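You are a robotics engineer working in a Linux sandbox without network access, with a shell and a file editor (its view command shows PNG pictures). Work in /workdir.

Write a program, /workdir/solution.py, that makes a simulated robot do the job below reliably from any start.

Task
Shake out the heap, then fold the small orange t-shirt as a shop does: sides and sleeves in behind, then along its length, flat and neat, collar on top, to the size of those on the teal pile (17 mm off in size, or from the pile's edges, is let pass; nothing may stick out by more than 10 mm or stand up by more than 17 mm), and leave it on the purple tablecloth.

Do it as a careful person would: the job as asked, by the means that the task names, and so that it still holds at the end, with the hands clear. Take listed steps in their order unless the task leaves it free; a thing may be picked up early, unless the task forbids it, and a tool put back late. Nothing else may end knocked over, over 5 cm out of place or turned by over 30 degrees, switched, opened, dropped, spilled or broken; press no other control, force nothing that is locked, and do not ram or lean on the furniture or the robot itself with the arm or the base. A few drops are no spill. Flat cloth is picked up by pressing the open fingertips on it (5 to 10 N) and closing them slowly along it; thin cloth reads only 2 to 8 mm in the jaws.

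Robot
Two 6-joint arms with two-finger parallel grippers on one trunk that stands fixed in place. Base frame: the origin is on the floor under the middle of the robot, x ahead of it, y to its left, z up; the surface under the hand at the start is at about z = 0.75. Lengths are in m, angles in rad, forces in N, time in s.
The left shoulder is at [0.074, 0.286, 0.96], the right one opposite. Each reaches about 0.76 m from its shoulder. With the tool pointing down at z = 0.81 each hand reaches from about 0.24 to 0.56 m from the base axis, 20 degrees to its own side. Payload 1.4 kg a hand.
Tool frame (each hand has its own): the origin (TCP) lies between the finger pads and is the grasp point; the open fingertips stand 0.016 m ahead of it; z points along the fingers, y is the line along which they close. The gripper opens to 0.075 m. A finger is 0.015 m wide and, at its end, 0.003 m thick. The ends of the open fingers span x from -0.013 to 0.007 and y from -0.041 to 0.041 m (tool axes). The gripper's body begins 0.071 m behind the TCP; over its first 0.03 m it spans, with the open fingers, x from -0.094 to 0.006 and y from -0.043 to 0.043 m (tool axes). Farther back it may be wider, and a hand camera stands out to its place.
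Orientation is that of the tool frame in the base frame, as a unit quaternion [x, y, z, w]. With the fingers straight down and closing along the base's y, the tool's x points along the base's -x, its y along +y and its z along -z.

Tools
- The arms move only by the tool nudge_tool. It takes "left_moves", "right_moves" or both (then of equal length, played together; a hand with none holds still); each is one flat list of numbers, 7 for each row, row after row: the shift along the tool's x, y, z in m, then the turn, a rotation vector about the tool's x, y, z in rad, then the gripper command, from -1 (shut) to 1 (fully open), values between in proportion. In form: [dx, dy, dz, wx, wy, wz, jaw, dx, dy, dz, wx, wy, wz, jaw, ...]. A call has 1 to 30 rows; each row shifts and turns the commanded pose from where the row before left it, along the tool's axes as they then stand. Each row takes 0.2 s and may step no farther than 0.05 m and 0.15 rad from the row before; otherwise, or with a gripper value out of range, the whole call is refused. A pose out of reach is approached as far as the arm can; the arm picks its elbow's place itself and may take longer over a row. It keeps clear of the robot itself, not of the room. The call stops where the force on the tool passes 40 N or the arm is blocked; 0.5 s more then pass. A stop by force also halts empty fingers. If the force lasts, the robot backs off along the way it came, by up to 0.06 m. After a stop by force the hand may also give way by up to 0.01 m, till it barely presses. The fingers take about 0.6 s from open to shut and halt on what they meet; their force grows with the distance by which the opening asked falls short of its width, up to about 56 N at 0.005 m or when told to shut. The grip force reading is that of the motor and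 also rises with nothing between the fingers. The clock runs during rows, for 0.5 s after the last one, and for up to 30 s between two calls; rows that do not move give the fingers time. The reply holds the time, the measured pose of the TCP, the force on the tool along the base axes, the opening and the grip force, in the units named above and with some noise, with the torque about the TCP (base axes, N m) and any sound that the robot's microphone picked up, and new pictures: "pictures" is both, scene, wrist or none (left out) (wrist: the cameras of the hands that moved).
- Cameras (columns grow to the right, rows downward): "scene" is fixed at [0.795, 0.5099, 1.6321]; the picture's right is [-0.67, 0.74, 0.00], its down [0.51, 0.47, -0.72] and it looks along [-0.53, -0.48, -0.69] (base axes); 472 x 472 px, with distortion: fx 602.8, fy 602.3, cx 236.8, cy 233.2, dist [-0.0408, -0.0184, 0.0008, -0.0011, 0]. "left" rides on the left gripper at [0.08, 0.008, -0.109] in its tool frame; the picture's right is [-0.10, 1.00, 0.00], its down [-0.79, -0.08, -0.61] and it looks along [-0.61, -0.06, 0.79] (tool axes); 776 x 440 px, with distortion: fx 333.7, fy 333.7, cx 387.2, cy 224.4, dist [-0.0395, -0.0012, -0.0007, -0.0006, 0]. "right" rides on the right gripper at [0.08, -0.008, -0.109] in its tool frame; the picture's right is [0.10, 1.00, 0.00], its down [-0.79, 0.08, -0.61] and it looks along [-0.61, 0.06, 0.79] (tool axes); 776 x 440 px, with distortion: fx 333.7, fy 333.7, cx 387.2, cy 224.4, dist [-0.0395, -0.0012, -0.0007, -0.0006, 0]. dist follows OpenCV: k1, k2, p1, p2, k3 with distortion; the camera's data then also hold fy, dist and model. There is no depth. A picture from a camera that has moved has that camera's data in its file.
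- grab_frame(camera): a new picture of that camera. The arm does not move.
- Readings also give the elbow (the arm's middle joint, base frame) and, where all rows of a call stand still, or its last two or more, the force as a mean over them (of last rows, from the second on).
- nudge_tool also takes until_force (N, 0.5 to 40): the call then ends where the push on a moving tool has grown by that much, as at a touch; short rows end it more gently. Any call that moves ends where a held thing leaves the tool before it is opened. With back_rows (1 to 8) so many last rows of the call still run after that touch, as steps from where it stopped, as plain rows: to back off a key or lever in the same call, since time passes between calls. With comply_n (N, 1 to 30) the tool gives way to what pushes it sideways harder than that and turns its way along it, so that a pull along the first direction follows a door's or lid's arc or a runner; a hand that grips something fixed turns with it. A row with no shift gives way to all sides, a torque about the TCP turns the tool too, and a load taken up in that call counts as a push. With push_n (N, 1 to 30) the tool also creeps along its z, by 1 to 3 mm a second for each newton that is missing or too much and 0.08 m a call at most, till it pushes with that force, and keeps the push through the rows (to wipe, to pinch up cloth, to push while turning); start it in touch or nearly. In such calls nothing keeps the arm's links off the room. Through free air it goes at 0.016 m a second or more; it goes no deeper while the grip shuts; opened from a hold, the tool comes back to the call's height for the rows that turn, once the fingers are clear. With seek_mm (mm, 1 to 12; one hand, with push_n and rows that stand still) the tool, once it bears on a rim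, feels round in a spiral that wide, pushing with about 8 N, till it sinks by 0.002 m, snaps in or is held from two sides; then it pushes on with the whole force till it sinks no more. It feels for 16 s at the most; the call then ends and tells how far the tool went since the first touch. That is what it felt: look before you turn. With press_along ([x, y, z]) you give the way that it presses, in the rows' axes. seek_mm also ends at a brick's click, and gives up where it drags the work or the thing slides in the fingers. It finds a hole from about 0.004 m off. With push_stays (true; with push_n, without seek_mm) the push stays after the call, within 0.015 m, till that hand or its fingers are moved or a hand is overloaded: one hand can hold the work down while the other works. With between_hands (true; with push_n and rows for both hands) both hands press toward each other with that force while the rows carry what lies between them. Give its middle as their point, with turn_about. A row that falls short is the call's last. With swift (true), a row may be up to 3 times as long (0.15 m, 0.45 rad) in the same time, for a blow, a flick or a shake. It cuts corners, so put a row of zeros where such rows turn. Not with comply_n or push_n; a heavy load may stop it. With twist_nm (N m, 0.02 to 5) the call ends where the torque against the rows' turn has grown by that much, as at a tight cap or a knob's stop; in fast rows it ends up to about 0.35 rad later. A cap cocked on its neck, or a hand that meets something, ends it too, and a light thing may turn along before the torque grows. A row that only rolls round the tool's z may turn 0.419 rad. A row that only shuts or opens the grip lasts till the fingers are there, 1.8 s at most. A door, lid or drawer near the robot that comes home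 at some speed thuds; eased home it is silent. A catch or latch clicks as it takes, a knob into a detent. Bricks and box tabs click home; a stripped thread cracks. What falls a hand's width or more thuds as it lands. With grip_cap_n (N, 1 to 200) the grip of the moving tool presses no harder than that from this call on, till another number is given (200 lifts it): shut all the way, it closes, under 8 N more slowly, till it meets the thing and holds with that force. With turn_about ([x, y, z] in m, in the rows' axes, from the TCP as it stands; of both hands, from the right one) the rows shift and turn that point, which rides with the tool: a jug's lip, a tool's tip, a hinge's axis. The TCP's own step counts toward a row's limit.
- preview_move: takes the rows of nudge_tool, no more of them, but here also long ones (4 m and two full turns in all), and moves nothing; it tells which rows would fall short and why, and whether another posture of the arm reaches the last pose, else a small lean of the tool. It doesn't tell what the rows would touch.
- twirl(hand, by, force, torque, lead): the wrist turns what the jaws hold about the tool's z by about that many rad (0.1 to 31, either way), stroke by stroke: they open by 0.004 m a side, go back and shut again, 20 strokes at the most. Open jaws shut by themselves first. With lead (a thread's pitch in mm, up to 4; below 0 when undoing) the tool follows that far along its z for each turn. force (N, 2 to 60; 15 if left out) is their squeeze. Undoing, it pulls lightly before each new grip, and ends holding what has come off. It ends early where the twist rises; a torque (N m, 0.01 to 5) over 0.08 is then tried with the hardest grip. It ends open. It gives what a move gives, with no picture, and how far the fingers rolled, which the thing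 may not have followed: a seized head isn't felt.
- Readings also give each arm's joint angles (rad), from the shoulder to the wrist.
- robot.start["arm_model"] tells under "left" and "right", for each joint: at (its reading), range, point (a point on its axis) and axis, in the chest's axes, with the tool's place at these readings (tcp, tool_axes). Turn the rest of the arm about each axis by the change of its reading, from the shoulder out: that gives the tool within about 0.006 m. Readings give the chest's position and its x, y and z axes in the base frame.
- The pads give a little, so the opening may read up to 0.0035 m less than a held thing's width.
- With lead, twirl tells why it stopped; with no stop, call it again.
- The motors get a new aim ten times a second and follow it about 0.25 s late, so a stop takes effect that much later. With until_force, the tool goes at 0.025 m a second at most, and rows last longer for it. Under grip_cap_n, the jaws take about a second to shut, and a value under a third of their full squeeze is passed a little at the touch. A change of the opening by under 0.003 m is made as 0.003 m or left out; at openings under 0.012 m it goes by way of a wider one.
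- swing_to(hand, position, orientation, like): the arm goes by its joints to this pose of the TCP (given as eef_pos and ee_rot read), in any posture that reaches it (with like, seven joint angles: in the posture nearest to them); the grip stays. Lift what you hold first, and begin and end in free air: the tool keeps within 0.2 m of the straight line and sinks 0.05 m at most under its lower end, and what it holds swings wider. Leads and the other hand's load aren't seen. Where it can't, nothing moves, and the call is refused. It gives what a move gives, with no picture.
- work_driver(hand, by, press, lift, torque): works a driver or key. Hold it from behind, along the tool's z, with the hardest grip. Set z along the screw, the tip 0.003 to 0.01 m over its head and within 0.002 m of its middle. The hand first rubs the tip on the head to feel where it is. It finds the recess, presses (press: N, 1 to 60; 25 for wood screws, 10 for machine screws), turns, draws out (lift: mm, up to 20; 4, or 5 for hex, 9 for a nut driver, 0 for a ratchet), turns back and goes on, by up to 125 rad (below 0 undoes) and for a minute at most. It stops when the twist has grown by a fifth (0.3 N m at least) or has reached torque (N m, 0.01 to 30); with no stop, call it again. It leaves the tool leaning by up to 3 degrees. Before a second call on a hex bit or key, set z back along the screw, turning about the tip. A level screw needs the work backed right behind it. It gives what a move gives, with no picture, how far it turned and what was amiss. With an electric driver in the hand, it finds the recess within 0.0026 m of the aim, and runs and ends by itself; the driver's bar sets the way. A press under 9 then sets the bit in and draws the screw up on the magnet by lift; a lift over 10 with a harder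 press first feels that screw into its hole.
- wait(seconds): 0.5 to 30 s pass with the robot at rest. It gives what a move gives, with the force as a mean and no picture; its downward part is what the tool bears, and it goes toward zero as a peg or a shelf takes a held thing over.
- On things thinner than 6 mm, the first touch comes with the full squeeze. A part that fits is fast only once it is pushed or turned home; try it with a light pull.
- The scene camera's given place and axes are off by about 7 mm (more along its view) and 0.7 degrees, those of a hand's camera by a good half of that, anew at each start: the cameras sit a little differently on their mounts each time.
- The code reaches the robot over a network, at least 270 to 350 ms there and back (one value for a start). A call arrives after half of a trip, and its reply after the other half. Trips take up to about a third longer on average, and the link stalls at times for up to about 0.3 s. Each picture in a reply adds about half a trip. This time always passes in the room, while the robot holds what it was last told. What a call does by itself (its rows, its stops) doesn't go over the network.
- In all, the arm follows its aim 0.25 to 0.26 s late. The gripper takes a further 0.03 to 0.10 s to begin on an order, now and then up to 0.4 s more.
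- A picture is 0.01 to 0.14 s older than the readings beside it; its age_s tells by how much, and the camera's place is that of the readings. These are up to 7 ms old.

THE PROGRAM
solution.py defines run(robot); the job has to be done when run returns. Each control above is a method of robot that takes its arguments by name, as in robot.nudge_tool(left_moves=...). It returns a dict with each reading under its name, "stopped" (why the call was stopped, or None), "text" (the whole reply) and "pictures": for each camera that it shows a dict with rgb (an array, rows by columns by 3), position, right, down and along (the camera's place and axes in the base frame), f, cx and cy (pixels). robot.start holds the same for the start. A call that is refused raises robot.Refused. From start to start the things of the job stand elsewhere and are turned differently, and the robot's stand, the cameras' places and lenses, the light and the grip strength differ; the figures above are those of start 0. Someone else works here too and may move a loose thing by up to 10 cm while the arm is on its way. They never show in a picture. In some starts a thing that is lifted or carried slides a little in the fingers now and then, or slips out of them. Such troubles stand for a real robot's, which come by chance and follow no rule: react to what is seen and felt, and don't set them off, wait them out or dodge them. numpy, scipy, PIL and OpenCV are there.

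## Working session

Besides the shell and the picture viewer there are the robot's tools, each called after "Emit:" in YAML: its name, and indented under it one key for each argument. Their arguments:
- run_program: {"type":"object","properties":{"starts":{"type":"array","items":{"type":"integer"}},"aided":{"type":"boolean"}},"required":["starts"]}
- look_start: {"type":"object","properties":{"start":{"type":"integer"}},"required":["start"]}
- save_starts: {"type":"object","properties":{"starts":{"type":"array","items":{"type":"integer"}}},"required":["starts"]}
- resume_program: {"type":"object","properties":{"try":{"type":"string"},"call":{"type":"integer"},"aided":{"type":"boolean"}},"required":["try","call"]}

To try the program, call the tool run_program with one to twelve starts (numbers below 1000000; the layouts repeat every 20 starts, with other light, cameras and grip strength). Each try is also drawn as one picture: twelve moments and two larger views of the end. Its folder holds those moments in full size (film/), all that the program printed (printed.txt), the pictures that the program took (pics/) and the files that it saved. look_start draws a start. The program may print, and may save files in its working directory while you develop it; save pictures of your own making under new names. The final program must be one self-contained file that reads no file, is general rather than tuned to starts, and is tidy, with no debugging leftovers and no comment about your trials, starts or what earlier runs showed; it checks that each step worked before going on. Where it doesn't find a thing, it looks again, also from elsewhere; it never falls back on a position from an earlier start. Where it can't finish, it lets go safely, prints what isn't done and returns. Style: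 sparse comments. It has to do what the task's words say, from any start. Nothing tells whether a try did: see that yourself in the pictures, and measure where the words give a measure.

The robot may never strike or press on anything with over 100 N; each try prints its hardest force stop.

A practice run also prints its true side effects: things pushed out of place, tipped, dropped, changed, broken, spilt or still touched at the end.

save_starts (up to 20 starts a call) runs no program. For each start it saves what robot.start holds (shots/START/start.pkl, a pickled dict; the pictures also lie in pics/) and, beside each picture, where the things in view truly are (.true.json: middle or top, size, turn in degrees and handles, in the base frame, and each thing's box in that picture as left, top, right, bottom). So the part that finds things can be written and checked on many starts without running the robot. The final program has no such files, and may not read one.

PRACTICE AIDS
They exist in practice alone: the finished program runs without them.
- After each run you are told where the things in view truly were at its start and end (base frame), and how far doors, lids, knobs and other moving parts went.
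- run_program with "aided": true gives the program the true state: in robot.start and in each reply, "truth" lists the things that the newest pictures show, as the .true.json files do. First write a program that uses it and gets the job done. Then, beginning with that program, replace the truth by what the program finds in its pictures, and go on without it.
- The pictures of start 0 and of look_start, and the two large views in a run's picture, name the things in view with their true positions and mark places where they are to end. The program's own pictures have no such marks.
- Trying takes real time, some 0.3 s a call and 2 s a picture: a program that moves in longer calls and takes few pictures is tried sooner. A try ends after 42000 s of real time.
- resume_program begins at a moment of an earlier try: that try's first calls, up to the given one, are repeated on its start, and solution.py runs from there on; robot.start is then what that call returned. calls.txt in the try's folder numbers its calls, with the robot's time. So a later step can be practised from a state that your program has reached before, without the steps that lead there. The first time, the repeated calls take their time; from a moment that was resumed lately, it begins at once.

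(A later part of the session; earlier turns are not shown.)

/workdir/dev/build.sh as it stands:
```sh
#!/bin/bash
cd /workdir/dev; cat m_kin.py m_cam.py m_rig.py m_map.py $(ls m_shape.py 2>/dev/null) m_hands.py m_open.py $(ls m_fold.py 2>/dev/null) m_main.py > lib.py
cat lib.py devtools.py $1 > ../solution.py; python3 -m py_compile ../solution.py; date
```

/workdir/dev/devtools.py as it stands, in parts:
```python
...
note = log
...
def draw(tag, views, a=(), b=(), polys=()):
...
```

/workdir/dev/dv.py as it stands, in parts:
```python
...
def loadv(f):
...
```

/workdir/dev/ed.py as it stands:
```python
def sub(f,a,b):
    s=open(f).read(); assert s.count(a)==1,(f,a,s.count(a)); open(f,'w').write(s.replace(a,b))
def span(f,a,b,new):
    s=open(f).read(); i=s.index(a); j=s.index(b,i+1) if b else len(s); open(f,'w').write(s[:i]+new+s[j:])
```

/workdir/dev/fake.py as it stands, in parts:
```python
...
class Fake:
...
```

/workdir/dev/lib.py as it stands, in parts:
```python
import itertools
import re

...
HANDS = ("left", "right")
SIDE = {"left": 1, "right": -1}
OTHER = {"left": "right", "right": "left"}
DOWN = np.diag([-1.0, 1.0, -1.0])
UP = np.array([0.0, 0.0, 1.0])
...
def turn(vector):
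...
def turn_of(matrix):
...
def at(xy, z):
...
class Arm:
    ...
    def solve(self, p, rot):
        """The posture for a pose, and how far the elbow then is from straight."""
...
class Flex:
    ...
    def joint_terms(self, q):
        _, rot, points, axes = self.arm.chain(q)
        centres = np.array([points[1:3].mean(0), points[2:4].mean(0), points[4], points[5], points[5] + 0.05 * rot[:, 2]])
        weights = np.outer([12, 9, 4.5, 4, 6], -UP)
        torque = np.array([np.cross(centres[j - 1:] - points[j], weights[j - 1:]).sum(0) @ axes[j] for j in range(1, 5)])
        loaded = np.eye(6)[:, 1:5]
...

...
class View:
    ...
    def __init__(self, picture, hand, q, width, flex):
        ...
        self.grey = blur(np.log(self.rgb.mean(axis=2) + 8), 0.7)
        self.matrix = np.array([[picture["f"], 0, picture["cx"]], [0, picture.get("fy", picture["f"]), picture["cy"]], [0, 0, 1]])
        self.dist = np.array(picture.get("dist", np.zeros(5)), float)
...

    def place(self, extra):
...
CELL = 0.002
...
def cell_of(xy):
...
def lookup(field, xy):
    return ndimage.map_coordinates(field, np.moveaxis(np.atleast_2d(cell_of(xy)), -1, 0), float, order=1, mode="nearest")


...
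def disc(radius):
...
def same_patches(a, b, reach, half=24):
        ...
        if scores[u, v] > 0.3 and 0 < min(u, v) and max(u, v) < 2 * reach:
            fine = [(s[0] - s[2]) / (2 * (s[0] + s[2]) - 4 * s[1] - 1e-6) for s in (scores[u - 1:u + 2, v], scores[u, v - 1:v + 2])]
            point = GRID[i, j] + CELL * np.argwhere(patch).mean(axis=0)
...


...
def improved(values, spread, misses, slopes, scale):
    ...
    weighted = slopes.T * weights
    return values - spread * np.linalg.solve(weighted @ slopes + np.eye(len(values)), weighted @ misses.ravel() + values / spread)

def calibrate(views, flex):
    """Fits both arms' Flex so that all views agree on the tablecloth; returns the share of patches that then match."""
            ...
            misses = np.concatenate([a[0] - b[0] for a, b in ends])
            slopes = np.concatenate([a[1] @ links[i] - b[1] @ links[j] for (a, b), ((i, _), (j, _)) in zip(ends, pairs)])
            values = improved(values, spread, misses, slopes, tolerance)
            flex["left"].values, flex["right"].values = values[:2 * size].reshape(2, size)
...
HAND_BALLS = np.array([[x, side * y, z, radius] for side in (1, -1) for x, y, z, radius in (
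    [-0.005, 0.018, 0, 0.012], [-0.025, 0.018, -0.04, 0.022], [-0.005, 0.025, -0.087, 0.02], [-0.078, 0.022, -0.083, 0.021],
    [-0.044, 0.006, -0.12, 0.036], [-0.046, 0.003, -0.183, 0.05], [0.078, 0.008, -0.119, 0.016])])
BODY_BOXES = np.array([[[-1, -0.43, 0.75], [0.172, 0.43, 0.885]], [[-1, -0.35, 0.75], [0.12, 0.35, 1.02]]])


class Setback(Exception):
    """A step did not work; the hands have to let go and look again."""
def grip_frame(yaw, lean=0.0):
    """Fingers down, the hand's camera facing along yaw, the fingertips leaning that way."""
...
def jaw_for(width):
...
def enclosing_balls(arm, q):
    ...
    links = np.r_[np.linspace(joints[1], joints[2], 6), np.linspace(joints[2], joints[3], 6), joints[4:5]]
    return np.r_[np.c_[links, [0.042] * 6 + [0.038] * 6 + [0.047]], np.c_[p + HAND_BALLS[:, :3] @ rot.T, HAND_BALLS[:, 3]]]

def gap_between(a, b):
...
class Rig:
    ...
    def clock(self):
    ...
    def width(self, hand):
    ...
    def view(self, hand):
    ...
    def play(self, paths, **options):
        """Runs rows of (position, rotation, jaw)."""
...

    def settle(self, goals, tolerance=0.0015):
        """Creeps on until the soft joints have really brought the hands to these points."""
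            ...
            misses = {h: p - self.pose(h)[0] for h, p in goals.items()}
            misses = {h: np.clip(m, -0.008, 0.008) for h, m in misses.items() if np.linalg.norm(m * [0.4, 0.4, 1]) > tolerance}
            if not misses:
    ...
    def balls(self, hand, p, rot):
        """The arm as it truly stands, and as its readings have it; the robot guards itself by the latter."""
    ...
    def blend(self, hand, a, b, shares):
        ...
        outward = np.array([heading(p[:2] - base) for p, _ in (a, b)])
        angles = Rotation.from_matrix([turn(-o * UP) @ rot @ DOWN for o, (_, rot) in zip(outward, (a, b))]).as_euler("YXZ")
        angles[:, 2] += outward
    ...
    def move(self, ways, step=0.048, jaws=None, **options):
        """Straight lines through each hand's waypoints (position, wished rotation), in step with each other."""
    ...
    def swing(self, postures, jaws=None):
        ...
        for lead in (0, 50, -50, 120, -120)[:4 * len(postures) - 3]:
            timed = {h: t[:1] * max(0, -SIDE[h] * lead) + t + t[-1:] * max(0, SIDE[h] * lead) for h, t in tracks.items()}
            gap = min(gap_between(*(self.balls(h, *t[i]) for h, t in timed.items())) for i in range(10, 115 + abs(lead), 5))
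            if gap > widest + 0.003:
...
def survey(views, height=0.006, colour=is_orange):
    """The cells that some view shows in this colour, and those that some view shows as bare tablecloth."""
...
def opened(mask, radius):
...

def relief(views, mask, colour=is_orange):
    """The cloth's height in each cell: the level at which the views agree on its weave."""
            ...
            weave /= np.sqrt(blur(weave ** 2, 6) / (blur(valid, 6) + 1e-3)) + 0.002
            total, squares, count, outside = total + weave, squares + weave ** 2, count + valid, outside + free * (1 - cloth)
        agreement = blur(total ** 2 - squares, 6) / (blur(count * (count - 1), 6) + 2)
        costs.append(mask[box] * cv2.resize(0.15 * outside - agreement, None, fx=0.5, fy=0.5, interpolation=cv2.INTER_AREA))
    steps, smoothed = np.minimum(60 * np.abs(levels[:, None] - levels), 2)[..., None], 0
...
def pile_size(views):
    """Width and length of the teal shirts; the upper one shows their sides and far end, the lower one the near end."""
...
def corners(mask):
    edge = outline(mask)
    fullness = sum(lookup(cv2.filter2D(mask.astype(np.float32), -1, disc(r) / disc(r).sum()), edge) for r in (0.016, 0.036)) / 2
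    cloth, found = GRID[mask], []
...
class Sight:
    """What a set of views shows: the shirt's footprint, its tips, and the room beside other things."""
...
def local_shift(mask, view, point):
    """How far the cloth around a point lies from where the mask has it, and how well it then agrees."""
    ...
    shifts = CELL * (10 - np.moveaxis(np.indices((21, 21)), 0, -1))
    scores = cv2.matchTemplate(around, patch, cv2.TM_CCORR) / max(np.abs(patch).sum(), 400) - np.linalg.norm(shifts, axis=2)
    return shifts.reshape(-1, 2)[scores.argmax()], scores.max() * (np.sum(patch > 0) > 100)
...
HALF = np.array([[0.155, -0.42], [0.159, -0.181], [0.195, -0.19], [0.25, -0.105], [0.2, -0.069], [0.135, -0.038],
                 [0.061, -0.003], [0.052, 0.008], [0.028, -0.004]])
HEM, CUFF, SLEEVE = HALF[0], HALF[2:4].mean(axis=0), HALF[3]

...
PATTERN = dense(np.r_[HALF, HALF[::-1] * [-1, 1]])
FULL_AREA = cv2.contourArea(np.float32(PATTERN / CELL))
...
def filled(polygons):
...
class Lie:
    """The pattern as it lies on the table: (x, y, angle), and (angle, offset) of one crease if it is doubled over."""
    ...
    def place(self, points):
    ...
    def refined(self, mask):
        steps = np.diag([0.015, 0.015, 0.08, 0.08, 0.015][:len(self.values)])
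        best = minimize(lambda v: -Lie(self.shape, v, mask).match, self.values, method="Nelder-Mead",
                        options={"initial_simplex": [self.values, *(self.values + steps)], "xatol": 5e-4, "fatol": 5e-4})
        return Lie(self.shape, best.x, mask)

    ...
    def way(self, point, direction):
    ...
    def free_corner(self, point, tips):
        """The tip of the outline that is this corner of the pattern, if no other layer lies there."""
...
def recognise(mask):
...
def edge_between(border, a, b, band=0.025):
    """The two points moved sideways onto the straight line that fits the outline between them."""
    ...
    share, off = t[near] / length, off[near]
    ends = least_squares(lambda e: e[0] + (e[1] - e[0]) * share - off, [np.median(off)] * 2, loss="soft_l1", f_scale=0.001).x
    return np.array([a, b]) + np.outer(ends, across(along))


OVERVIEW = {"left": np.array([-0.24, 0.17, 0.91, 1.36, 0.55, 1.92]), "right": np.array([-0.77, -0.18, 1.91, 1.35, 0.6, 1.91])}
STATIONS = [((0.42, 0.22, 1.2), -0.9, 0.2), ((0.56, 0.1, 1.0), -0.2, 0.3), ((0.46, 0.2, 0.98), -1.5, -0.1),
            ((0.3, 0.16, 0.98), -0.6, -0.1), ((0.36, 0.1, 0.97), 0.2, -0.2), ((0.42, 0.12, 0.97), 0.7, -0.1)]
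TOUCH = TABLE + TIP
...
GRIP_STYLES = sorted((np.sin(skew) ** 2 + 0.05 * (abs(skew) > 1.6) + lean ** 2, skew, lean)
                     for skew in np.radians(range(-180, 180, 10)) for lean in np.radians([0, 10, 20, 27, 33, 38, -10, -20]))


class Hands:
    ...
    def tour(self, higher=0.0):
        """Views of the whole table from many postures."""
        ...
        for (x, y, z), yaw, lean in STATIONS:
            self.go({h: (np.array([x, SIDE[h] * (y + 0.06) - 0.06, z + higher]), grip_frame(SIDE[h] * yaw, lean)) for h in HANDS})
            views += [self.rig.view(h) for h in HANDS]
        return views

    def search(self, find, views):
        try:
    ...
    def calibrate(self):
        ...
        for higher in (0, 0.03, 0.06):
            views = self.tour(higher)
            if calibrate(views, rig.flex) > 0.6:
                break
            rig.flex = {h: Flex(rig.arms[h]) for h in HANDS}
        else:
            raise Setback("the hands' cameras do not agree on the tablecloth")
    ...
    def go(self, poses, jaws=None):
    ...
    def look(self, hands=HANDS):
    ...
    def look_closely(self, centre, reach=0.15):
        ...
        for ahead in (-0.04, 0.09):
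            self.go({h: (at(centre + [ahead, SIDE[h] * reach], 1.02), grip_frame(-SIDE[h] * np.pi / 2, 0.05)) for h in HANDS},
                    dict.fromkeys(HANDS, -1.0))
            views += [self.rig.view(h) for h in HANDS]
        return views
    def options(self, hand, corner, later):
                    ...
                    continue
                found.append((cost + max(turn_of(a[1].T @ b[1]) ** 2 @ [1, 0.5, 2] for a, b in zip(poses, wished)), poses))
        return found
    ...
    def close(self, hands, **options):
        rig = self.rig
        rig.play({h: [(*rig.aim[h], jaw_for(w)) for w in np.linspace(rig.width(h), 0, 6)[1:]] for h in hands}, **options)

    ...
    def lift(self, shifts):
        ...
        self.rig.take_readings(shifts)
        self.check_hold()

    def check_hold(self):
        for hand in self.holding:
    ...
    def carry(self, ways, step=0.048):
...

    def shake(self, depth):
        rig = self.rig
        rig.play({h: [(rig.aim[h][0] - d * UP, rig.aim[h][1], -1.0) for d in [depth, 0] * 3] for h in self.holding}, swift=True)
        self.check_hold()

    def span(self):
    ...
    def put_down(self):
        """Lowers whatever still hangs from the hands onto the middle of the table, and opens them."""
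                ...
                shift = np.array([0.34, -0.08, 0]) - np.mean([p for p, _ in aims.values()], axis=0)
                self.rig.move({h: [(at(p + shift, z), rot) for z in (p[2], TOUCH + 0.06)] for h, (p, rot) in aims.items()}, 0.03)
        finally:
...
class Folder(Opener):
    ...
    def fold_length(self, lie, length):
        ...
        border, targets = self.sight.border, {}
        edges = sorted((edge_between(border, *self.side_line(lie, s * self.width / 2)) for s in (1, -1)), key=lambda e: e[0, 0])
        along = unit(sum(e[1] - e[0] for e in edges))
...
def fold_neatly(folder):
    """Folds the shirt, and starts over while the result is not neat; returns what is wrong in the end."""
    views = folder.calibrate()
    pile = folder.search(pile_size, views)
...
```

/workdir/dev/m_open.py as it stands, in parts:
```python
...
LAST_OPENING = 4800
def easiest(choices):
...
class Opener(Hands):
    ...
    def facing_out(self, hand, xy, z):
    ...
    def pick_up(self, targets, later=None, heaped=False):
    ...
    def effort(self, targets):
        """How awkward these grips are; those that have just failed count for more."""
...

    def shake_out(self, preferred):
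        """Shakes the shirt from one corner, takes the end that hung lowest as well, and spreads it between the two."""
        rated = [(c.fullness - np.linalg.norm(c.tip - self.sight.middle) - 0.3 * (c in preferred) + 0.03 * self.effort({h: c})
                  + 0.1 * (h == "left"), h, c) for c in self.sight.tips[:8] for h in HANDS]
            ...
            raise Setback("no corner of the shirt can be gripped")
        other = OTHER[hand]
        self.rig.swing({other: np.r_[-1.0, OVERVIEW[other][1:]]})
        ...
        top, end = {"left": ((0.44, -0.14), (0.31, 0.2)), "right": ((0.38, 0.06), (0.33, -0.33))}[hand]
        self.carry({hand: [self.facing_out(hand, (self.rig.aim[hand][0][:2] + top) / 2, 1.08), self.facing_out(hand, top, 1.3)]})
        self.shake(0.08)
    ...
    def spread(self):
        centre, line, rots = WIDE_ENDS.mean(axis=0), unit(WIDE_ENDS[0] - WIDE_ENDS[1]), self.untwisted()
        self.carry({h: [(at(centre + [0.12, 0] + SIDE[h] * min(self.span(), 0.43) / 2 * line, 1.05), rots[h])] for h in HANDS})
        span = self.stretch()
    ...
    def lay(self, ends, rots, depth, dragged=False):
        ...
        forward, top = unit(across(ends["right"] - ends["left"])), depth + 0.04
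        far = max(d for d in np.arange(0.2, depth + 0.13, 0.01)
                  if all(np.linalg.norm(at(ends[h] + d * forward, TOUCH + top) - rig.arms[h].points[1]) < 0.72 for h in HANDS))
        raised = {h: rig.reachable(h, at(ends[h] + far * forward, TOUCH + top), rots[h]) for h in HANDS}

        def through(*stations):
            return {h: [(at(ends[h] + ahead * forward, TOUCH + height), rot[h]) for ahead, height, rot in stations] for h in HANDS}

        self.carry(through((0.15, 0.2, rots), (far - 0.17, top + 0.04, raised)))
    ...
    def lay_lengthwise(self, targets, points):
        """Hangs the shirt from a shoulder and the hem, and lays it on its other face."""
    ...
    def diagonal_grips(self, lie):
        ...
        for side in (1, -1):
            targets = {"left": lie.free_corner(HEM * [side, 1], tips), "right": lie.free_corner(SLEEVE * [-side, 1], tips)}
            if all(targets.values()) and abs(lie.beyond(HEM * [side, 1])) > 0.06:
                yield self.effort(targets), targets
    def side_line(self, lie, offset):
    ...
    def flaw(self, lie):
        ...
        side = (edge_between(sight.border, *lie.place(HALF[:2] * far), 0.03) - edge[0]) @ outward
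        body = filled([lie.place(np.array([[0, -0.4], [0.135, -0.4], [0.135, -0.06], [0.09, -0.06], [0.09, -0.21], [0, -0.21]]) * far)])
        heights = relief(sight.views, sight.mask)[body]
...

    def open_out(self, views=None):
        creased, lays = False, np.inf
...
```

```bash
cd /workdir/dev; cp lib.py lib_before.py; cat > e_tmp.py <<'EOF'
from ed import *
def line(f,start,new):
    L=open(f).read().split('\n'); i=[k for k,l in enumerate(L) if l.strip().startswith(start)]; assert len(i)==1,(f,start,len(i))
    ind=L[i[0]][:len(L[i[0]])-len(L[i[0]].lstrip())]; L[i[0]]='\n'.join(ind+l if l else l for l in new.split('\n')); open(f,'w').write('\n'.join(L))
sub('m_kin.py','import itertools\n','''"""Shakes out the orange t-shirt and folds it to the size of those on the teal pile.

The hands' cameras are first calibrated on the tablecloth's weave. The shirt is shaken and laid down until it lies
open, laid on its face with one side folded in, folded on the other side and along its length, patted flat and measured.
"""
import itertools
''')
f='m_cam.py'
line(f,'centres = np.array([points[1:3]','centres = np.array([points[1:3].mean(0), points[2:4].mean(0), *points[4:6], points[5] + 0.05 * rot[:, 2]])')
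line(f,'torque = np.array([np.cross','moments = [np.cross(centres[j - 1:] - points[j], weights[j - 1:]).sum(0) for j in range(1, 5)]\ntorque = np.sum(moments * axes[1:5], axis=1)')
line(f,'self.matrix = np.array','fx, fy = picture["f"], picture.get("fy", picture["f"])\nself.matrix = np.array([[fx, 0, picture["cx"]], [0, fy, picture["cy"]], [0, 0, 1]])')
line(f,'return ndimage.map_coordinates','cells = np.moveaxis(np.atleast_2d(cell_of(xy)), -1, 0)\nreturn ndimage.map_coordinates(field, cells, float, order=1, mode="nearest")')
line(f,'fine = [(s[0]','peaks = scores[u - 1:u + 2, v], scores[u, v - 1:v + 2]\nfine = [(s[0] - s[2]) / (2 * (s[0] + s[2]) - 4 * s[1] - 1e-6) for s in peaks]')
line(f,'return values - spread *','gradient = weighted @ misses.ravel() + values / spread\nreturn values - spread * np.linalg.solve(weighted @ slopes + np.eye(len(values)), gradient)')
line(f,'slopes = np.concatenate([a[1]','slopes = np.concatenate([a[1] @ links[i] - b[1] @ links[j]\n                         for (a, b), ((i, _), (j, _)) in zip(ends, pairs)])')
f='m_rig.py'
span(f,'    [-0.005, 0.018, 0, 0.012]','BODY_BOXES','''    [-0.005, 0.018, 0, 0.012], [-0.025, 0.018, -0.04, 0.022], [-0.005, 0.025, -0.087, 0.02],
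    [-0.078, 0.022, -0.083, 0.021], [-0.044, 0.006, -0.12, 0.036], [-0.046, 0.003, -0.183, 0.05],
    [0.078, 0.008, -0.119, 0.016])])
''')
line(f,'return np.r_[np.c_[links','radii = np.r_[[0.042] * 6, [0.038] * 6, 0.047, HAND_BALLS[:, 3]]\nreturn np.c_[np.r_[links, p + HAND_BALLS[:, :3] @ rot.T], radii]')
line(f,'misses = {h: np.clip','misses = {h: np.clip(miss, -0.008, 0.008) for h, miss in misses.items()\n          if np.linalg.norm(miss * [0.4, 0.4, 1]) > tolerance}')
line(f,'angles = Rotation.from_matrix([turn(-o','wrists = [turn(-o * UP) @ rot @ DOWN for o, (_, rot) in zip(outward, (a, b))]\nangles = Rotation.from_matrix(wrists).as_euler("YXZ")')
line(f,'timed = {h:','timed = {h: track[:1] * max(0, -SIDE[h] * lead) + track + track[-1:] * max(0, SIDE[h] * lead)\n         for h, track in tracks.items()}')
line(f,'gap = min(gap_between','gap = min(gap_between(*(self.balls(h, *track[i]) for h, track in timed.items()))\n          for i in range(10, 115 + abs(lead), 5))')
sub(f,'def settle(self, goals, tolerance=0.0015):','def settle(self, goals, tolerance):')
f='m_map.py'
line(f,'total, squares, count, outside = total','total, squares = total + weave, squares + weave ** 2\ncount, outside = count + valid, outside + free * (1 - cloth)')
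line(f,'costs.append(mask[box]','cost = cv2.resize(0.15 * outside - agreement, None, fx=0.5, fy=0.5, interpolation=cv2.INTER_AREA)\ncosts.append(mask[box] * cost)')
line(f,'fullness = sum(lookup','shares = [cv2.filter2D(mask.astype(np.float32), -1, disc(r) / disc(r).sum()) for r in (0.016, 0.036)]\nfullness = np.mean([lookup(share, edge) for share in shares], axis=0)')
line(f,'scores = cv2.matchTemplate(around','agreement = cv2.matchTemplate(around, patch, cv2.TM_CCORR) / max(np.abs(patch).sum(), 400)\nscores = agreement - np.linalg.norm(shifts, axis=2)')
sub(f,'def relief(','''def has_moved(before, after, colour):
    seen, bare = survey(before, 0.02, colour)
    return opened(seen & ~bare & survey(after, 0.02, colour)[1], 0.004).sum() * CELL ** 2 > 0.0005


def relief(''')
f='m_shape.py'
span(f,'        best = minimize(','        return Lie(self.shape, best.x','''        options = {"initial_simplex": [self.values, *(self.values + steps)], "xatol": 5e-4, "fatol": 5e-4}
        best = minimize(lambda v: -Lie(self.shape, v, mask).match, self.values, method="Nelder-Mead", options=options)
''')
line(f,'ends = least_squares(lambda e','ends = least_squares(lambda e: e[0] + (e[1] - e[0]) * share - off, [np.median(off)] * 2,\n                     loss="soft_l1", f_scale=0.001).x')
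sub(f,'HEM, CUFF, SLEEVE = HALF[0], HALF[2:4].mean(axis=0), HALF[3]','HEM, SLEEVE = HALF[0], HALF[3]\nHALF_BACK = np.array([[0, -0.4], [0.135, -0.4], [0.135, -0.06], [0.09, -0.06], [0.09, -0.21], [0, -0.21]])')
f='m_hands.py'
line(f,'OVERVIEW = {','OVERVIEW = {"left": np.array([-0.24, 0.17, 0.91, 1.36, 0.55, 1.92]),\n            "right": np.array([-0.77, -0.18, 1.91, 1.35, 0.6, 1.91])}')
line(f,'for skew in np.radians(range(-180','for skew in np.radians(range(-180, 180, 10))\nfor lean in np.radians([0, 10, 20, 27, 33, 38, -10, -20]))')
line(f,'self.go({h: (np.array([x, SIDE','self.go({h: (np.array([x, SIDE[h] * (y + 0.06) - 0.06, z + higher]), grip_frame(SIDE[h] * yaw, lean))\n         for h in HANDS})')
span(f,'            self.go({h: (at(centre + [ahead','            views += [self.rig.view(h) for h in HANDS]\n        return views\n\n    def options','''            self.go({h: (at(centre + [ahead, SIDE[h] * reach], 1.02), grip_frame(-SIDE[h] * np.pi / 2, 0.05))
                     for h in HANDS}, dict.fromkeys(HANDS, -1.0))
''')
line(f,'found.append((cost + max','strain = max(turn_of(a[1].T @ b[1]) ** 2 @ [1, 0.5, 2] for a, b in zip(poses, wished))\nfound.append((cost + strain, poses))')
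line(f,'rig.play({h: [(*rig.aim[h], jaw_for(w))','paths = {h: [(*rig.aim[h], jaw_for(w)) for w in np.linspace(rig.width(h), 0, 6)[1:]] for h in hands}\nrig.play(paths, **options)')
span(f,'    def shake(','        self.check_hold()\n\n    def span','''    def shake(self, depth):
        aims = {h: self.rig.aim[h] for h in self.holding}
        self.rig.play({h: [(p - d * UP, rot, -1.0) for d in [depth, 0] * 3] for h, (p, rot) in aims.items()},
                      swift=True)
''')
line(f,'self.rig.move({h: [(at(p + shift, z)','ways = {h: [(at(p + shift, z), rot) for z in (p[2], TOUCH + 0.06)] for h, (p, rot) in aims.items()}\nself.rig.move(ways, 0.03)')
sub(f,'''            views = self.tour(higher)
            if calibrate''','''            try:
                views = self.tour(higher)
            except Setback:
                continue
            if calibrate''')
sub(f,'''    def search(self''','''    def confirmed(self, views):
        """The views of a tour, taken anew if a shirt was moved during it."""
        for _ in range(3):
            now = self.look()
            if not any(has_moved(views[:2], now, colour) for colour in (is_orange, is_teal)):
                break
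            note("moved")  # DEV
            views = self.tour()
        return views

    def search(self''')
sub('m_main.py','views = folder.calibrate()','views = folder.confirmed(folder.calibrate())')
f='m_open.py'
span(f,'        rated = [(c.fullness','        other = OTHER[hand]','''        hand, corner = self.first_corner(preferred)
''')
sub(f,'''    def shake_out(self''','''    def first_corner(self, preferred):
        """The hand and the corner to lift the shirt by: a sharp one that lies far out."""
        choice = easiest((c.fullness - np.linalg.norm(c.tip - self.sight.middle) - 0.3 * (c in preferred)
                          + 0.03 * self.effort({h: c}) + 0.1 * (h == "left"), h, c)
                         for c in self.sight.tips[:8] for h in HANDS)
        if not choice:
            self.tried = []
            raise Setback("no corner of the shirt can be gripped")
        return choice

    def shake_out(self''')
line(f,'self.carry({hand: [self.facing_out(hand, (self.rig','halfway = (self.rig.aim[hand][0][:2] + top) / 2\nself.carry({hand: [self.facing_out(hand, halfway, 1.08), self.facing_out(hand, top, 1.3)]})')
line(f,'self.carry({h: [(at(centre + [0.12','half = min(self.span(), 0.43) / 2 * line\nself.carry({h: [(at(centre + [0.12, 0] + SIDE[h] * half, 1.05), rots[h])] for h in HANDS})')
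span(f,'        far = max(d for d','        raised = {','''        offsets = np.array([at(ends[h], TOUCH + top) - rig.arms[h].points[1] for h in HANDS])
        far = max(d for d in np.arange(0.2, depth + 0.13, 0.01)
                  if np.linalg.norm(offsets + at(d * forward, 0), axis=1).max() < 0.72)
''')
line(f,'return {h: [(at(ends[h] + ahead','return {h: [(at(ends[h] + ahead * forward, TOUCH + height), rot[h]) for ahead, height, rot in stations]\n        for h in HANDS}')
line(f,'targets = {"left": lie.free_corner','targets = {"left": lie.free_corner(HEM * [side, 1], tips),\n           "right": lie.free_corner(SLEEVE * [-side, 1], tips)}')
span(f,'        body = filled(','        ridge = ','''        heights = relief(sight.views, sight.mask)[filled([lie.place(HALF_BACK * far)])]
''')
span(f,'    def open_out(',None,'''    def neatly_creased(self, lie, patience):
        """The lie as a closer look shows it, if the shirt is on its face with its near side well folded in."""
        if abs(lie.normal[0]) < 0.98 or lie.match < 0.92 or self.sight.printed:
            return None
        self.sight = Sight(self.sight.views + self.look_closely(self.sight.middle, 0.18))
        draw("laid", self.sight.views)  # DEV
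        lie = lie.refined(self.sight.mask)
        return lie if self.flaw(lie) < patience else None

    def lay_again(self, lie, patience, may_turn):
        """Lays a recognised shirt down in the most useful way that its free corners allow, and names that way."""
        lies_open = self.sight.printed and self.sight.mask.sum() / FULL_AREA > 1 - 0.125 * patience
        folding = lies_open and easiest(self.lengthwise_grips(lie, self.width / 2 + 0.016, self.width / 2 + 0.009))
        if folding:
            self.lay_lengthwise(*folding)
            return "creased"
        turning = may_turn and easiest(self.lengthwise_grips(lie, 0.165, 0.14))
        if turning:
            self.lay_lengthwise(*turning)
            return "turned"
        diagonal = may_turn and easiest(self.diagonal_grips(lie))
        if diagonal:
            self.pick_up(*diagonal)
            self.spread()
            return "spread"
        return None

    def open_out(self, views):
        last, lays = None, np.inf
        for patience in np.clip(np.linspace(0.5, 2.3, 30), 1, 1.6):
            if self.rig.clock() > LAST_OPENING:
                break
            try:
                self.put_down()
                self.sight = self.search(Sight, views or self.look())
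                lie = recognise(self.sight.mask)
                note("look", round(lie.match, 3), "creased", lie.creased, "print", self.sight.printed, "open", SPY[0].shirt["lies_open"], round(self.sight.mask.sum() / FULL_AREA, 2), lie.values)  # DEV
                draw("look", self.sight.views, self.sight.tips, polys=[lie.place(PATTERN)])  # DEV
                ready = last == "creased" and self.neatly_creased(lie, patience)
                if ready:
                    return ready
                last = lays < np.inf and lie.match > 0.84 and self.lay_again(lie, patience, lays < 5)
                lays += 1
                if not last:
                    if len(self.sight.views) <= 2:
                        self.sight = Sight(self.sight.views + self.look_closely(self.sight.middle))
                    sleeves = [lie.free_corner(SLEEVE * [side, 1], self.sight.tips) for side in (1, -1)]
                    self.shake_out(sleeves if lie.match > 0.78 else [])
                    lays = 0
            except Setback:
                note("SETBACK", __import__("sys").exc_info()[1])  # DEV
                last = None
            views = None
        raise Setback("the shirt would not lie open")
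''')
f='m_fold.py'
line(f,'edges = sorted((edge_between','edges = [edge_between(border, *self.side_line(lie, side * self.width / 2)) for side in (1, -1)]\nedges.sort(key=lambda edge: edge[0, 0])')
EOF
python3 e_tmp.py; ./build.sh e15.py; grep -v '# DEV' lib.py > final.py; awk 'length>120{print NR": "$0}' final.py
cat > t_eq.py <<'EOF'
import sys,importlib,hashlib
sys.modules['lib']=importlib.import_module(sys.argv[1]); sys.argv=['t1','4','']
import fake,numpy as np,pickle
rows=[]; orig=fake.Fake.nudge_tool
def nt(s,**k): rows.extend(x for a in sorted(k) if a.endswith('moves') for x in k[a]); return orig(s,**k)
fake.Fake.nudge_tool=nt
try: exec(open('t1.py').read())
except IndexError: pass
print('ROWS',len(rows),np.abs(rows).sum())
EOF
for m in lib_before lib; do E=e15.py python3 t_eq.py $m 2>&1 | grep -E 'ROWS|Error|faults|gap' & done; wait
cat > t_mv.py <<'EOF'
from dv import *
import lib_before as old
for d in sorted(glob.glob('/workdir/runs/02[26]_start*')):
    fs=sorted(glob.glob(d+'/d*_look.pkl')); a=loadv(fs[0])[0]; b=loadv(fs[1])[0]
    seen,bare=survey(a[:2],0.02,is_teal); r=[int(has_moved(a[:2],b,is_teal)),int(has_moved(a[:2],b,is_orange))]
    for v in b: v.position=v.position+[0.012,0.012,0]
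    print(d[-2:],'%.3f'%((seen&~bare).sum()*CELL**2),r,int(has_moved(a[:2],b,is_teal)),end=' | ')
b=loadv(fs[1])[0]
print(pile_size(a),old.pile_size(a)); S,T=Sight(b),old.Sight(b); print(recognise(S.mask).values,old.recognise(T.mask).values,np.allclose([c.tip for c in S.tips],[c.tip for c in T.tips]),local_shift(S.mask,b[0],S.tips[0].tip),old.local_shift(S.mask,b[0],S.tips[0].tip))
EOF
python3 t_mv.py
```

```text
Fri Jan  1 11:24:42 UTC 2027
faults [0.9   0.375 0.467 1.597 0.048 1.214 0.   ]
ROWS 23919 3290.9104706666667
faults [0.9   0.375 0.467 1.597 0.048 1.214 0.   ]
ROWS 23919 3290.9104706666667
20 0.043 [1, 1] 1 | 21 0.022 [0, 1] 1 | 22 0.026 [1, 1] 1 | 25 0.042 [0, 1] 1 | 27 0.035 [1, 1] 1 | 28 0.038 [1, 1] 1 | 29 0.032 [0, 1] 1 | 30 0.052 [1, 1] 1 | 31 0.031 [1, 1] 1 | 32 0.041 [0, 1] 1 | 33 0.034 [0, 1] 1 | 35 0.026 [1, 1] 1 | 36 0.022 [0, 1] 1 | 37 0.054 [1, 1] 1 | 38 0.039 [0, 1] 1 | 39 0.042 [1, 1] 1 | 42 0.028 [1, 1] 1 | 43 0.029 [0, 1] 1 | 44 0.032 [0, 1] 1 | 45 0.038 [0, 1] 1 | 46 0.050 [0, 1] 1 | 47 0.038 [1, 1] 1 | 49 0.029 [0, 1] 1 | 54 0.052 [1, 1] 1 | [0.186 0.227] [0.186 0.227]
[ 0.04  -0.33   2.31   0.869 -0.225] [ 0.04  -0.33   2.31   0.869 -0.225] True (array([-0.002,  0.002]), np.float64(0.9651203076355382)) (array([-0.002,  0.002]), np.float64(0.9651203076355382))
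```

```bash
cd /workdir/dev; cat > e_tmp.py <<'EOF'
from ed import *
span('m_map.py','def has_moved(','def relief(','''def has_moved(before, after, colour):
    """Whether a later view from the same place shows bare tablecloth where this colour was."""
    vacated = survey([before], 0.02, colour)[0] & survey([after], 0.02, colour)[1]
    return opened(vacated, 0.004).sum() * CELL ** 2 > 0.0005


''')
sub('m_hands.py','''            now = self.look()
            if not any(has_moved(views[:2], now, colour) for colour in (is_orange, is_teal)):
''','''            pairs = zip(views, self.look())
            if not any(has_moved(*pair, colour) for pair in pairs for colour in (is_orange, is_teal)):
''')
EOF
python3 e_tmp.py; ./build.sh e15.py
cat > t_mv.py <<'EOF'
from dv import *
def area(a,b,c): return max(int(opened(survey([x],0.02,c)[0]&survey([y],0.02,c)[1],0.004).sum()*4) for x,y in zip(a,b))
for d in sorted(glob.glob('/workdir/runs/02[26]_start*')):
    fs=sorted(glob.glob(d+'/d*_look.pkl')); a=loadv(fs[0])[0]; b=loadv(fs[1])[0]; r=area(a,b,is_teal); s=max(np.linalg.norm(x.position-y.position) for x,y in zip(a,b))
    for v in b: v.position=v.position+[0.012,0.012,0]
    print(d[-2:],r,area(a,b,is_teal),'%.3f'%s,end=' | ')
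EOF
python3 t_mv.py
```

```text
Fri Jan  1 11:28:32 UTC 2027
20 0 4108 0.008 | 21 0 4136 0.012 | 22 0 4520 0.009 | 25 0 3832 0.010 | 27 0 4392 0.015 | 28 0 4364 0.010 | 29 0 3148 0.015 | 30 0 3648 0.024 | 31 0 3828 0.008 | 32 0 3644 0.012 | 33 0 4880 0.007 | 35 0 4352 0.013 | 36 0 4140 0.017 | 37 0 4792 0.010 | 38 0 3292 0.012 | 39 0 3752 0.009 | 42 0 4400 0.009 | 43 0 4544 0.021 | 44 0 3472 0.008 | 45 0 3836 0.010 | 46 0 4712 0.017 | 47 0 4760 0.012 | 49 0 3028 0.013 | 54 0 4076 0.010 | 
```

```bash
cd /workdir/dev; cat > final.sh <<'EOF'
#!/bin/bash
cd /workdir/dev; ./build.sh e15.py >/dev/null; grep -v '# DEV' lib.py > final.py; cp final.py ../solution.py; python3 -m py_compile ../solution.py
python3 - <<'PY'
import ast,builtins,collections,re
s=open('final.py').read(); t=ast.parse(s); c=collections.Counter(re.findall(r'\w+',s))
defs={n.name for n in ast.walk(t) if isinstance(n,(ast.FunctionDef,ast.ClassDef))}|{n.id for n in ast.walk(t) if isinstance(n,ast.Name) and isinstance(n.ctx,ast.Store)}|{n.arg for n in ast.walk(t) if isinstance(n,ast.arg)}|{(a.asname or a.name) for n in ast.walk(t) if isinstance(n,(ast.Import,ast.ImportFrom)) for a in n.names}|{n.name for n in ast.walk(t) if isinstance(n,ast.ExceptHandler)}
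print('undefined',{n.id for n in ast.walk(t) if isinstance(n,ast.Name)}-defs-set(dir(builtins)),'unused',[d for d in defs if d and c[d]==1])
print('attrs never read',{n.attr for n in ast.walk(t) if isinstance(n,ast.Attribute) and isinstance(n.ctx,ast.Store)}-{n.attr for n in ast.walk(t) if isinstance(n,ast.Attribute) and isinstance(n.ctx,ast.Load)})
for f in ast.walk(t):
    if isinstance(f,ast.FunctionDef):
        N=[n for n in ast.walk(f) if isinstance(n,ast.Name)]; u=({n.id for n in N if isinstance(n.ctx,ast.Store)}|{a.arg for a in f.args.args})-{n.id for n in N if isinstance(n.ctx,ast.Load)}-{'_','self'}
        if u: print(f.name,'unused local',u)
PY
md5sum ../solution.py; wc -l ../solution.py; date
EOF
chmod +x final.sh; ./final.sh; sed -n '/^# By this much/,$p' ../solution.py
```

```text
undefined set() unused ['__str__']
attrs never read {'extra', 'outward'}
2c40a9ec504b293a32df725b9afa395c  ../solution.py
1413 ../solution.py
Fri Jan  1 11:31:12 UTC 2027
# By this much the outline of the thick, soft packet looks larger than that of a shirt on the pile.
BULGE = np.array([0.008, 0.003])


class Packet:
    """Measures of the folded shirt, whose collar points to the left."""

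    def __init__(self, sight):
        self.centre, axes, size = rectangle(sight.border)
        order = np.argsort(np.abs(axes[:, 1]))
        self.axes, self.size = axes[order] * np.sign(np.diag(axes[order]))[:, None], size[order]
        self.printed, self.off_cloth = sight.printed, sight.off_cloth
        self.fill = sight.mask.sum() * CELL ** 2 / size.prod()
        self.heights = ndimage.grey_opening(relief(sight.views, sight.mask) * grown(sight.mask, -0.004), 4)
        self.level = np.median(self.heights[sight.mask])
        self.stands_up = self.heights.max() - min(self.level, 0.021)
        u, v = ((sight.border - self.centre) @ self.axes.T).T
        sides = [(way * u)[(way * u > 0) & (np.abs(v) < 0.36 * self.size[1])] for way in (1, -1)]
        crease = -v[(v < 0) & (np.abs(u) < 0.4 * self.size[0])]
        self.sticks_out = max(self.size[[0, 0, 1]] / 2 - [np.median(edge) for edge in (*sides, crease)])
        self.crease = self.centre - self.size[1] / 2 * self.axes[1]
        neck = self.crease + (self.size[1] - 0.011) * self.axes[1]
        lie = Lie(PATTERN, [*neck, heading(self.axes[0])]).around(np.zeros(2), 0.08, sight.mask)
        collar = lie.place(PATTERN[np.linalg.norm(PATTERN, axis=1) < 0.08])
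        self.collar_miss = np.sqrt(np.mean(lookup(depth_in(sight.mask), collar) ** 2))

    def __str__(self):
        measures = 1000 * np.r_[self.size, self.sticks_out, self.stands_up]
        return "{:.0f} x {:.0f} mm, sticking out by {:.0f} mm and standing up by {:.0f} mm".format(*measures)

    def faults(self, pile, slack):
        """What is wrong with it; the limits go from neat (slack 0) to what is just let pass (slack 1)."""
        wide, long = np.abs(self.size - BULGE - pile)
        checks = [("its width is off", wide, 0.01, 0.017),
                  ("its length is off", long, 0.008, 0.017),
                  ("an edge sticks out", self.sticks_out, 0.0075, 0.01),
                  ("a part stands up", self.stands_up, 0.0125, 0.017),
                  ("its corners are not square", 1 - self.fill, 0.13, 0.16),
                  ("its collar is not flat on top", self.collar_miss if self.printed else 1, 0.004, 0.006),
                  ("it is not wholly on the tablecloth", self.off_cloth, 0.005, 0.02)]
        return [fault for fault, value, neat, limit in checks if value > neat + slack * (limit - neat)]

    def humps(self, height):
        heights, found = blur(self.heights, 1) + self.heights, []
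        while heights.max() > 2 * height and len(found) < 8:
            found.append(GRID[np.unravel_index(heights.argmax(), heights.shape)])
            heights[np.linalg.norm(GRID - found[-1], axis=2) < 0.028] = 0
        return found


class Folder(Opener):
    """Folds the shirt that lies on its face, its collar to the right."""

    def look_over(self, centre, reach=0.15):
        close = self.look_closely(centre, reach)
        self.sight = Sight(self.look() + close)

    def find_strip(self, lie):
        self.look_over(lie.place([0, -0.21]), 0.18)
        shape = np.c_[np.clip(PATTERN[:, 0], -self.width / 2, self.width / 2), PATTERN[:, 1]]
        lie = fit_lie(self.sight.mask, shape, angles=lie.values[2] + np.linspace(-0.6, 0.6, 9))
        if lie.match < 0.9:
            raise Setback("the sides did not stay folded in")
        return lie

    def fold_over(self, targets, line, offsets, height, rest, tilt):
        """Carries the corners to their mirror images in the line, each shifted by its offset."""
        normal = unit(across(line[1] - line[0]))
        way = normal * np.sign((line[0] - targets["left"].grip) @ normal)

        def arc(hand, p, rot):
            whole = 2 * (line[0] - p[:2]) @ way * way + offsets[hand]
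            travel = np.linalg.norm(whole)
            rise = np.clip(0.4 * travel, 0.03, height)
            run, poses = min(rise, 0.3 * travel), []
            for ahead, z, share in ((0.008, 0.02, 0), (run, rise, 0.1), (travel / 2, rise, 0.5),
                                    (travel - 0.7 * run, rise, 0.9), (travel, rest, 1),
                                    (travel + 0.038, rest + 0.003, 1), (travel + 0.038, rest + 0.08, 0.3)):
                tilted = turn(at(across(way), 0) * tilt.get(hand, 0) * share) @ rot
                z += 0.014 * abs(tilted[2, 1])
                poses.append((at(p[:2] + ahead * unit(whole), TOUCH + z) + (rot - tilted)[:, 2] * TIP, tilted))
            return poses

        self.take(targets, arc, opening=0.029)
        ways = {h: arc(h, *self.taken[h]) for h in HANDS}
        self.lift({h: ways[h][0][0] - self.taken[h][0] for h in HANDS})
        self.carry({h: ways[h][1:-2] for h in HANDS}, 0.02)
        self.rig.settle({h: ways[h][-3][0] for h in HANDS}, 0.003)
        self.let_go({h: ways[h][-2:] for h in HANDS}, 0.028)

    def fold_side(self, lie):
        near, edge, to_collar = np.sign(lie.normal[0]), self.near_edge(lie), lie.axes[1]
        outward = -near * lie.axes[0]
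        hem = lie.free_edge(HEM * [-near, 1] + [0, 0.018], (-near, 0), self.sight.border)
        cuff = lie.free_corner(SLEEVE * [-near, 1], self.sight.tips)
        if not hem or not cuff:
            raise Setback("a corner of the shirt is hidden")
        targets = {"left": Corner(hem.tip, outward, bite=0.01, skew=-np.pi / 2),
                   "right": Corner(cuff.tip - 0.006 * to_collar, outward, bite=0.014, skew=-np.pi / 2)}
        droop = (lie.around(np.zeros(2), 0.11, self.sight.mask).values[:2] - cuff.tip) @ to_collar
        offsets = {"left": 0.004 * outward, "right": 0.015 * outward + np.clip(droop - 0.089, 0, 0.02) * to_collar}
        self.fold_over(targets, edge + self.width * outward, offsets, 0.08, 0.024, {"right": 0.9})

    def fold_length(self, lie, length):
        """Lays the collar's half over the hem's; returns the middle of the packet."""
        border, targets = self.sight.border, {}
        edges = [edge_between(border, *self.side_line(lie, side * self.width / 2)) for side in (1, -1)]
        edges.sort(key=lambda edge: edge[0, 0])
        along = unit(sum(e[1] - e[0] for e in edges))
        for hand, skew, edge, other in zip(HANDS, (0.2, 2.45), edges, edges[::-1]):
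            for inside in np.arange(0.01, 0.04, 0.006):
                lane = border[np.abs((border - edge[1]) @ unit(other[1] - edge[1]) - inside) < 0.003]
                targets[hand] = Corner(lane[np.argmax(lane @ along)], along, bite=0.0125, skew=skew)
                if targets[hand].grip[0] > 0.242:
                    break
        line = np.array([e[1] + (np.max(border @ along) - length - e[1] @ along) * along for e in edges])
        self.fold_over(targets, line, dict.fromkeys(HANDS, 0.04 * along), 0.06, 0.038, {})
        return line.mean(axis=0) - length / 2 * along

    def inspect(self, centre):
        self.look_over(centre)
        return Packet(self.sight)

    def trace(self, way, rot, opening):
        """Takes the left hand's fingertips through these spots (place, height) on the packet."""
        self.go({"left": (at(way[0][0], TOUCH + 0.07), rot)}, {"left": jaw_for(opening)})
        self.rig.take_readings(["left"])
        try:
            self.rig.move({"left": [(at(p, TOUCH + z), rot) for p, z in way]}, 0.015)
        except Setback:
            self.rise(["left"])

    def pat(self, packet, points, opening):
        way = [(p, z) for p in points for z in (0.05, 0.008, -0.004, 0.05)]
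        self.trace(way, grip_frame(heading(-packet.axes[1])), opening)

    def stroke(self, packet):
        """Brushes a turned-back collar forward, just clear of the top layer, which would be dragged along."""
        height = np.clip(packet.level + 0.004, 0.029, 0.035)
        way = [(packet.crease + [lane, along] @ packet.axes, z) for lane in (0, 0.03, -0.03)
               for along, z in ((0.085, 0.07), (0.095, height), (0.25, height), (0.26, 0.07))]
        self.trace(way, grip_frame(heading(-packet.axes[1]), -0.26), 0.075)

    def flatten(self, packet, length):
        self.pat(packet, [packet.crease + [s, 0.025] @ packet.axes for s in (-0.013, 0.013, -0.04, 0.04)], 0.075)
        packet = self.inspect(packet.centre)
        for may_stroke in (True, False, True, False, False):
            humps = packet.humps(0.027)
            if may_stroke and humps and (packet.size[1] < length - 0.004 or packet.collar_miss > 0.0036):
                self.stroke(packet)
            elif humps and packet.stands_up > 0.0105:
                self.pat(packet, humps, 0.018)
            else:
                break
            packet = self.inspect(packet.centre)
        return packet

    def fold(self, pile, views):
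        self.width = pile[0] - 0.006
        lie = self.open_out(views)
        self.fold_side(lie)
        centre = self.fold_length(self.find_strip(lie), pile[1])
        return self.flatten(self.inspect(centre), pile[1])


CHOOSY_FOR, LAST_START = 2700, 3600


def fold_neatly(folder):
    """Folds the shirt, and starts over while the result is not neat; returns what is wrong in the end."""
    views = folder.confirmed(folder.calibrate())
    pile = folder.search(pile_size, views)
    for _ in range(12):
        try:
            packet = folder.fold(pile, views)
            wrong = packet.faults(pile, slack=min(1, folder.rig.clock() / CHOOSY_FOR) ** 2)
            print(f"Folded to {packet}; those on the pile are {1000 * pile[0]:.0f} x {1000 * pile[1]:.0f} mm.")
        except Setback as setback:
            wrong = [f"it is not folded, because {setback}"]
        if not wrong or folder.rig.clock() > LAST_START:
            break
        views = None
    return wrong


def run(robot):
    folder = Folder(robot)
    try:
        wrong = fold_neatly(folder)
    except Setback as setback:
        wrong = [f"it is not folded, because {setback}"]
    finally:
        clear = folder.withdraw()
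    if not clear:
        wrong.append("the hands are not clear of it")
    print("The shirt is not done: " + "; ".join(wrong) if wrong else "The shirt is folded.")
```

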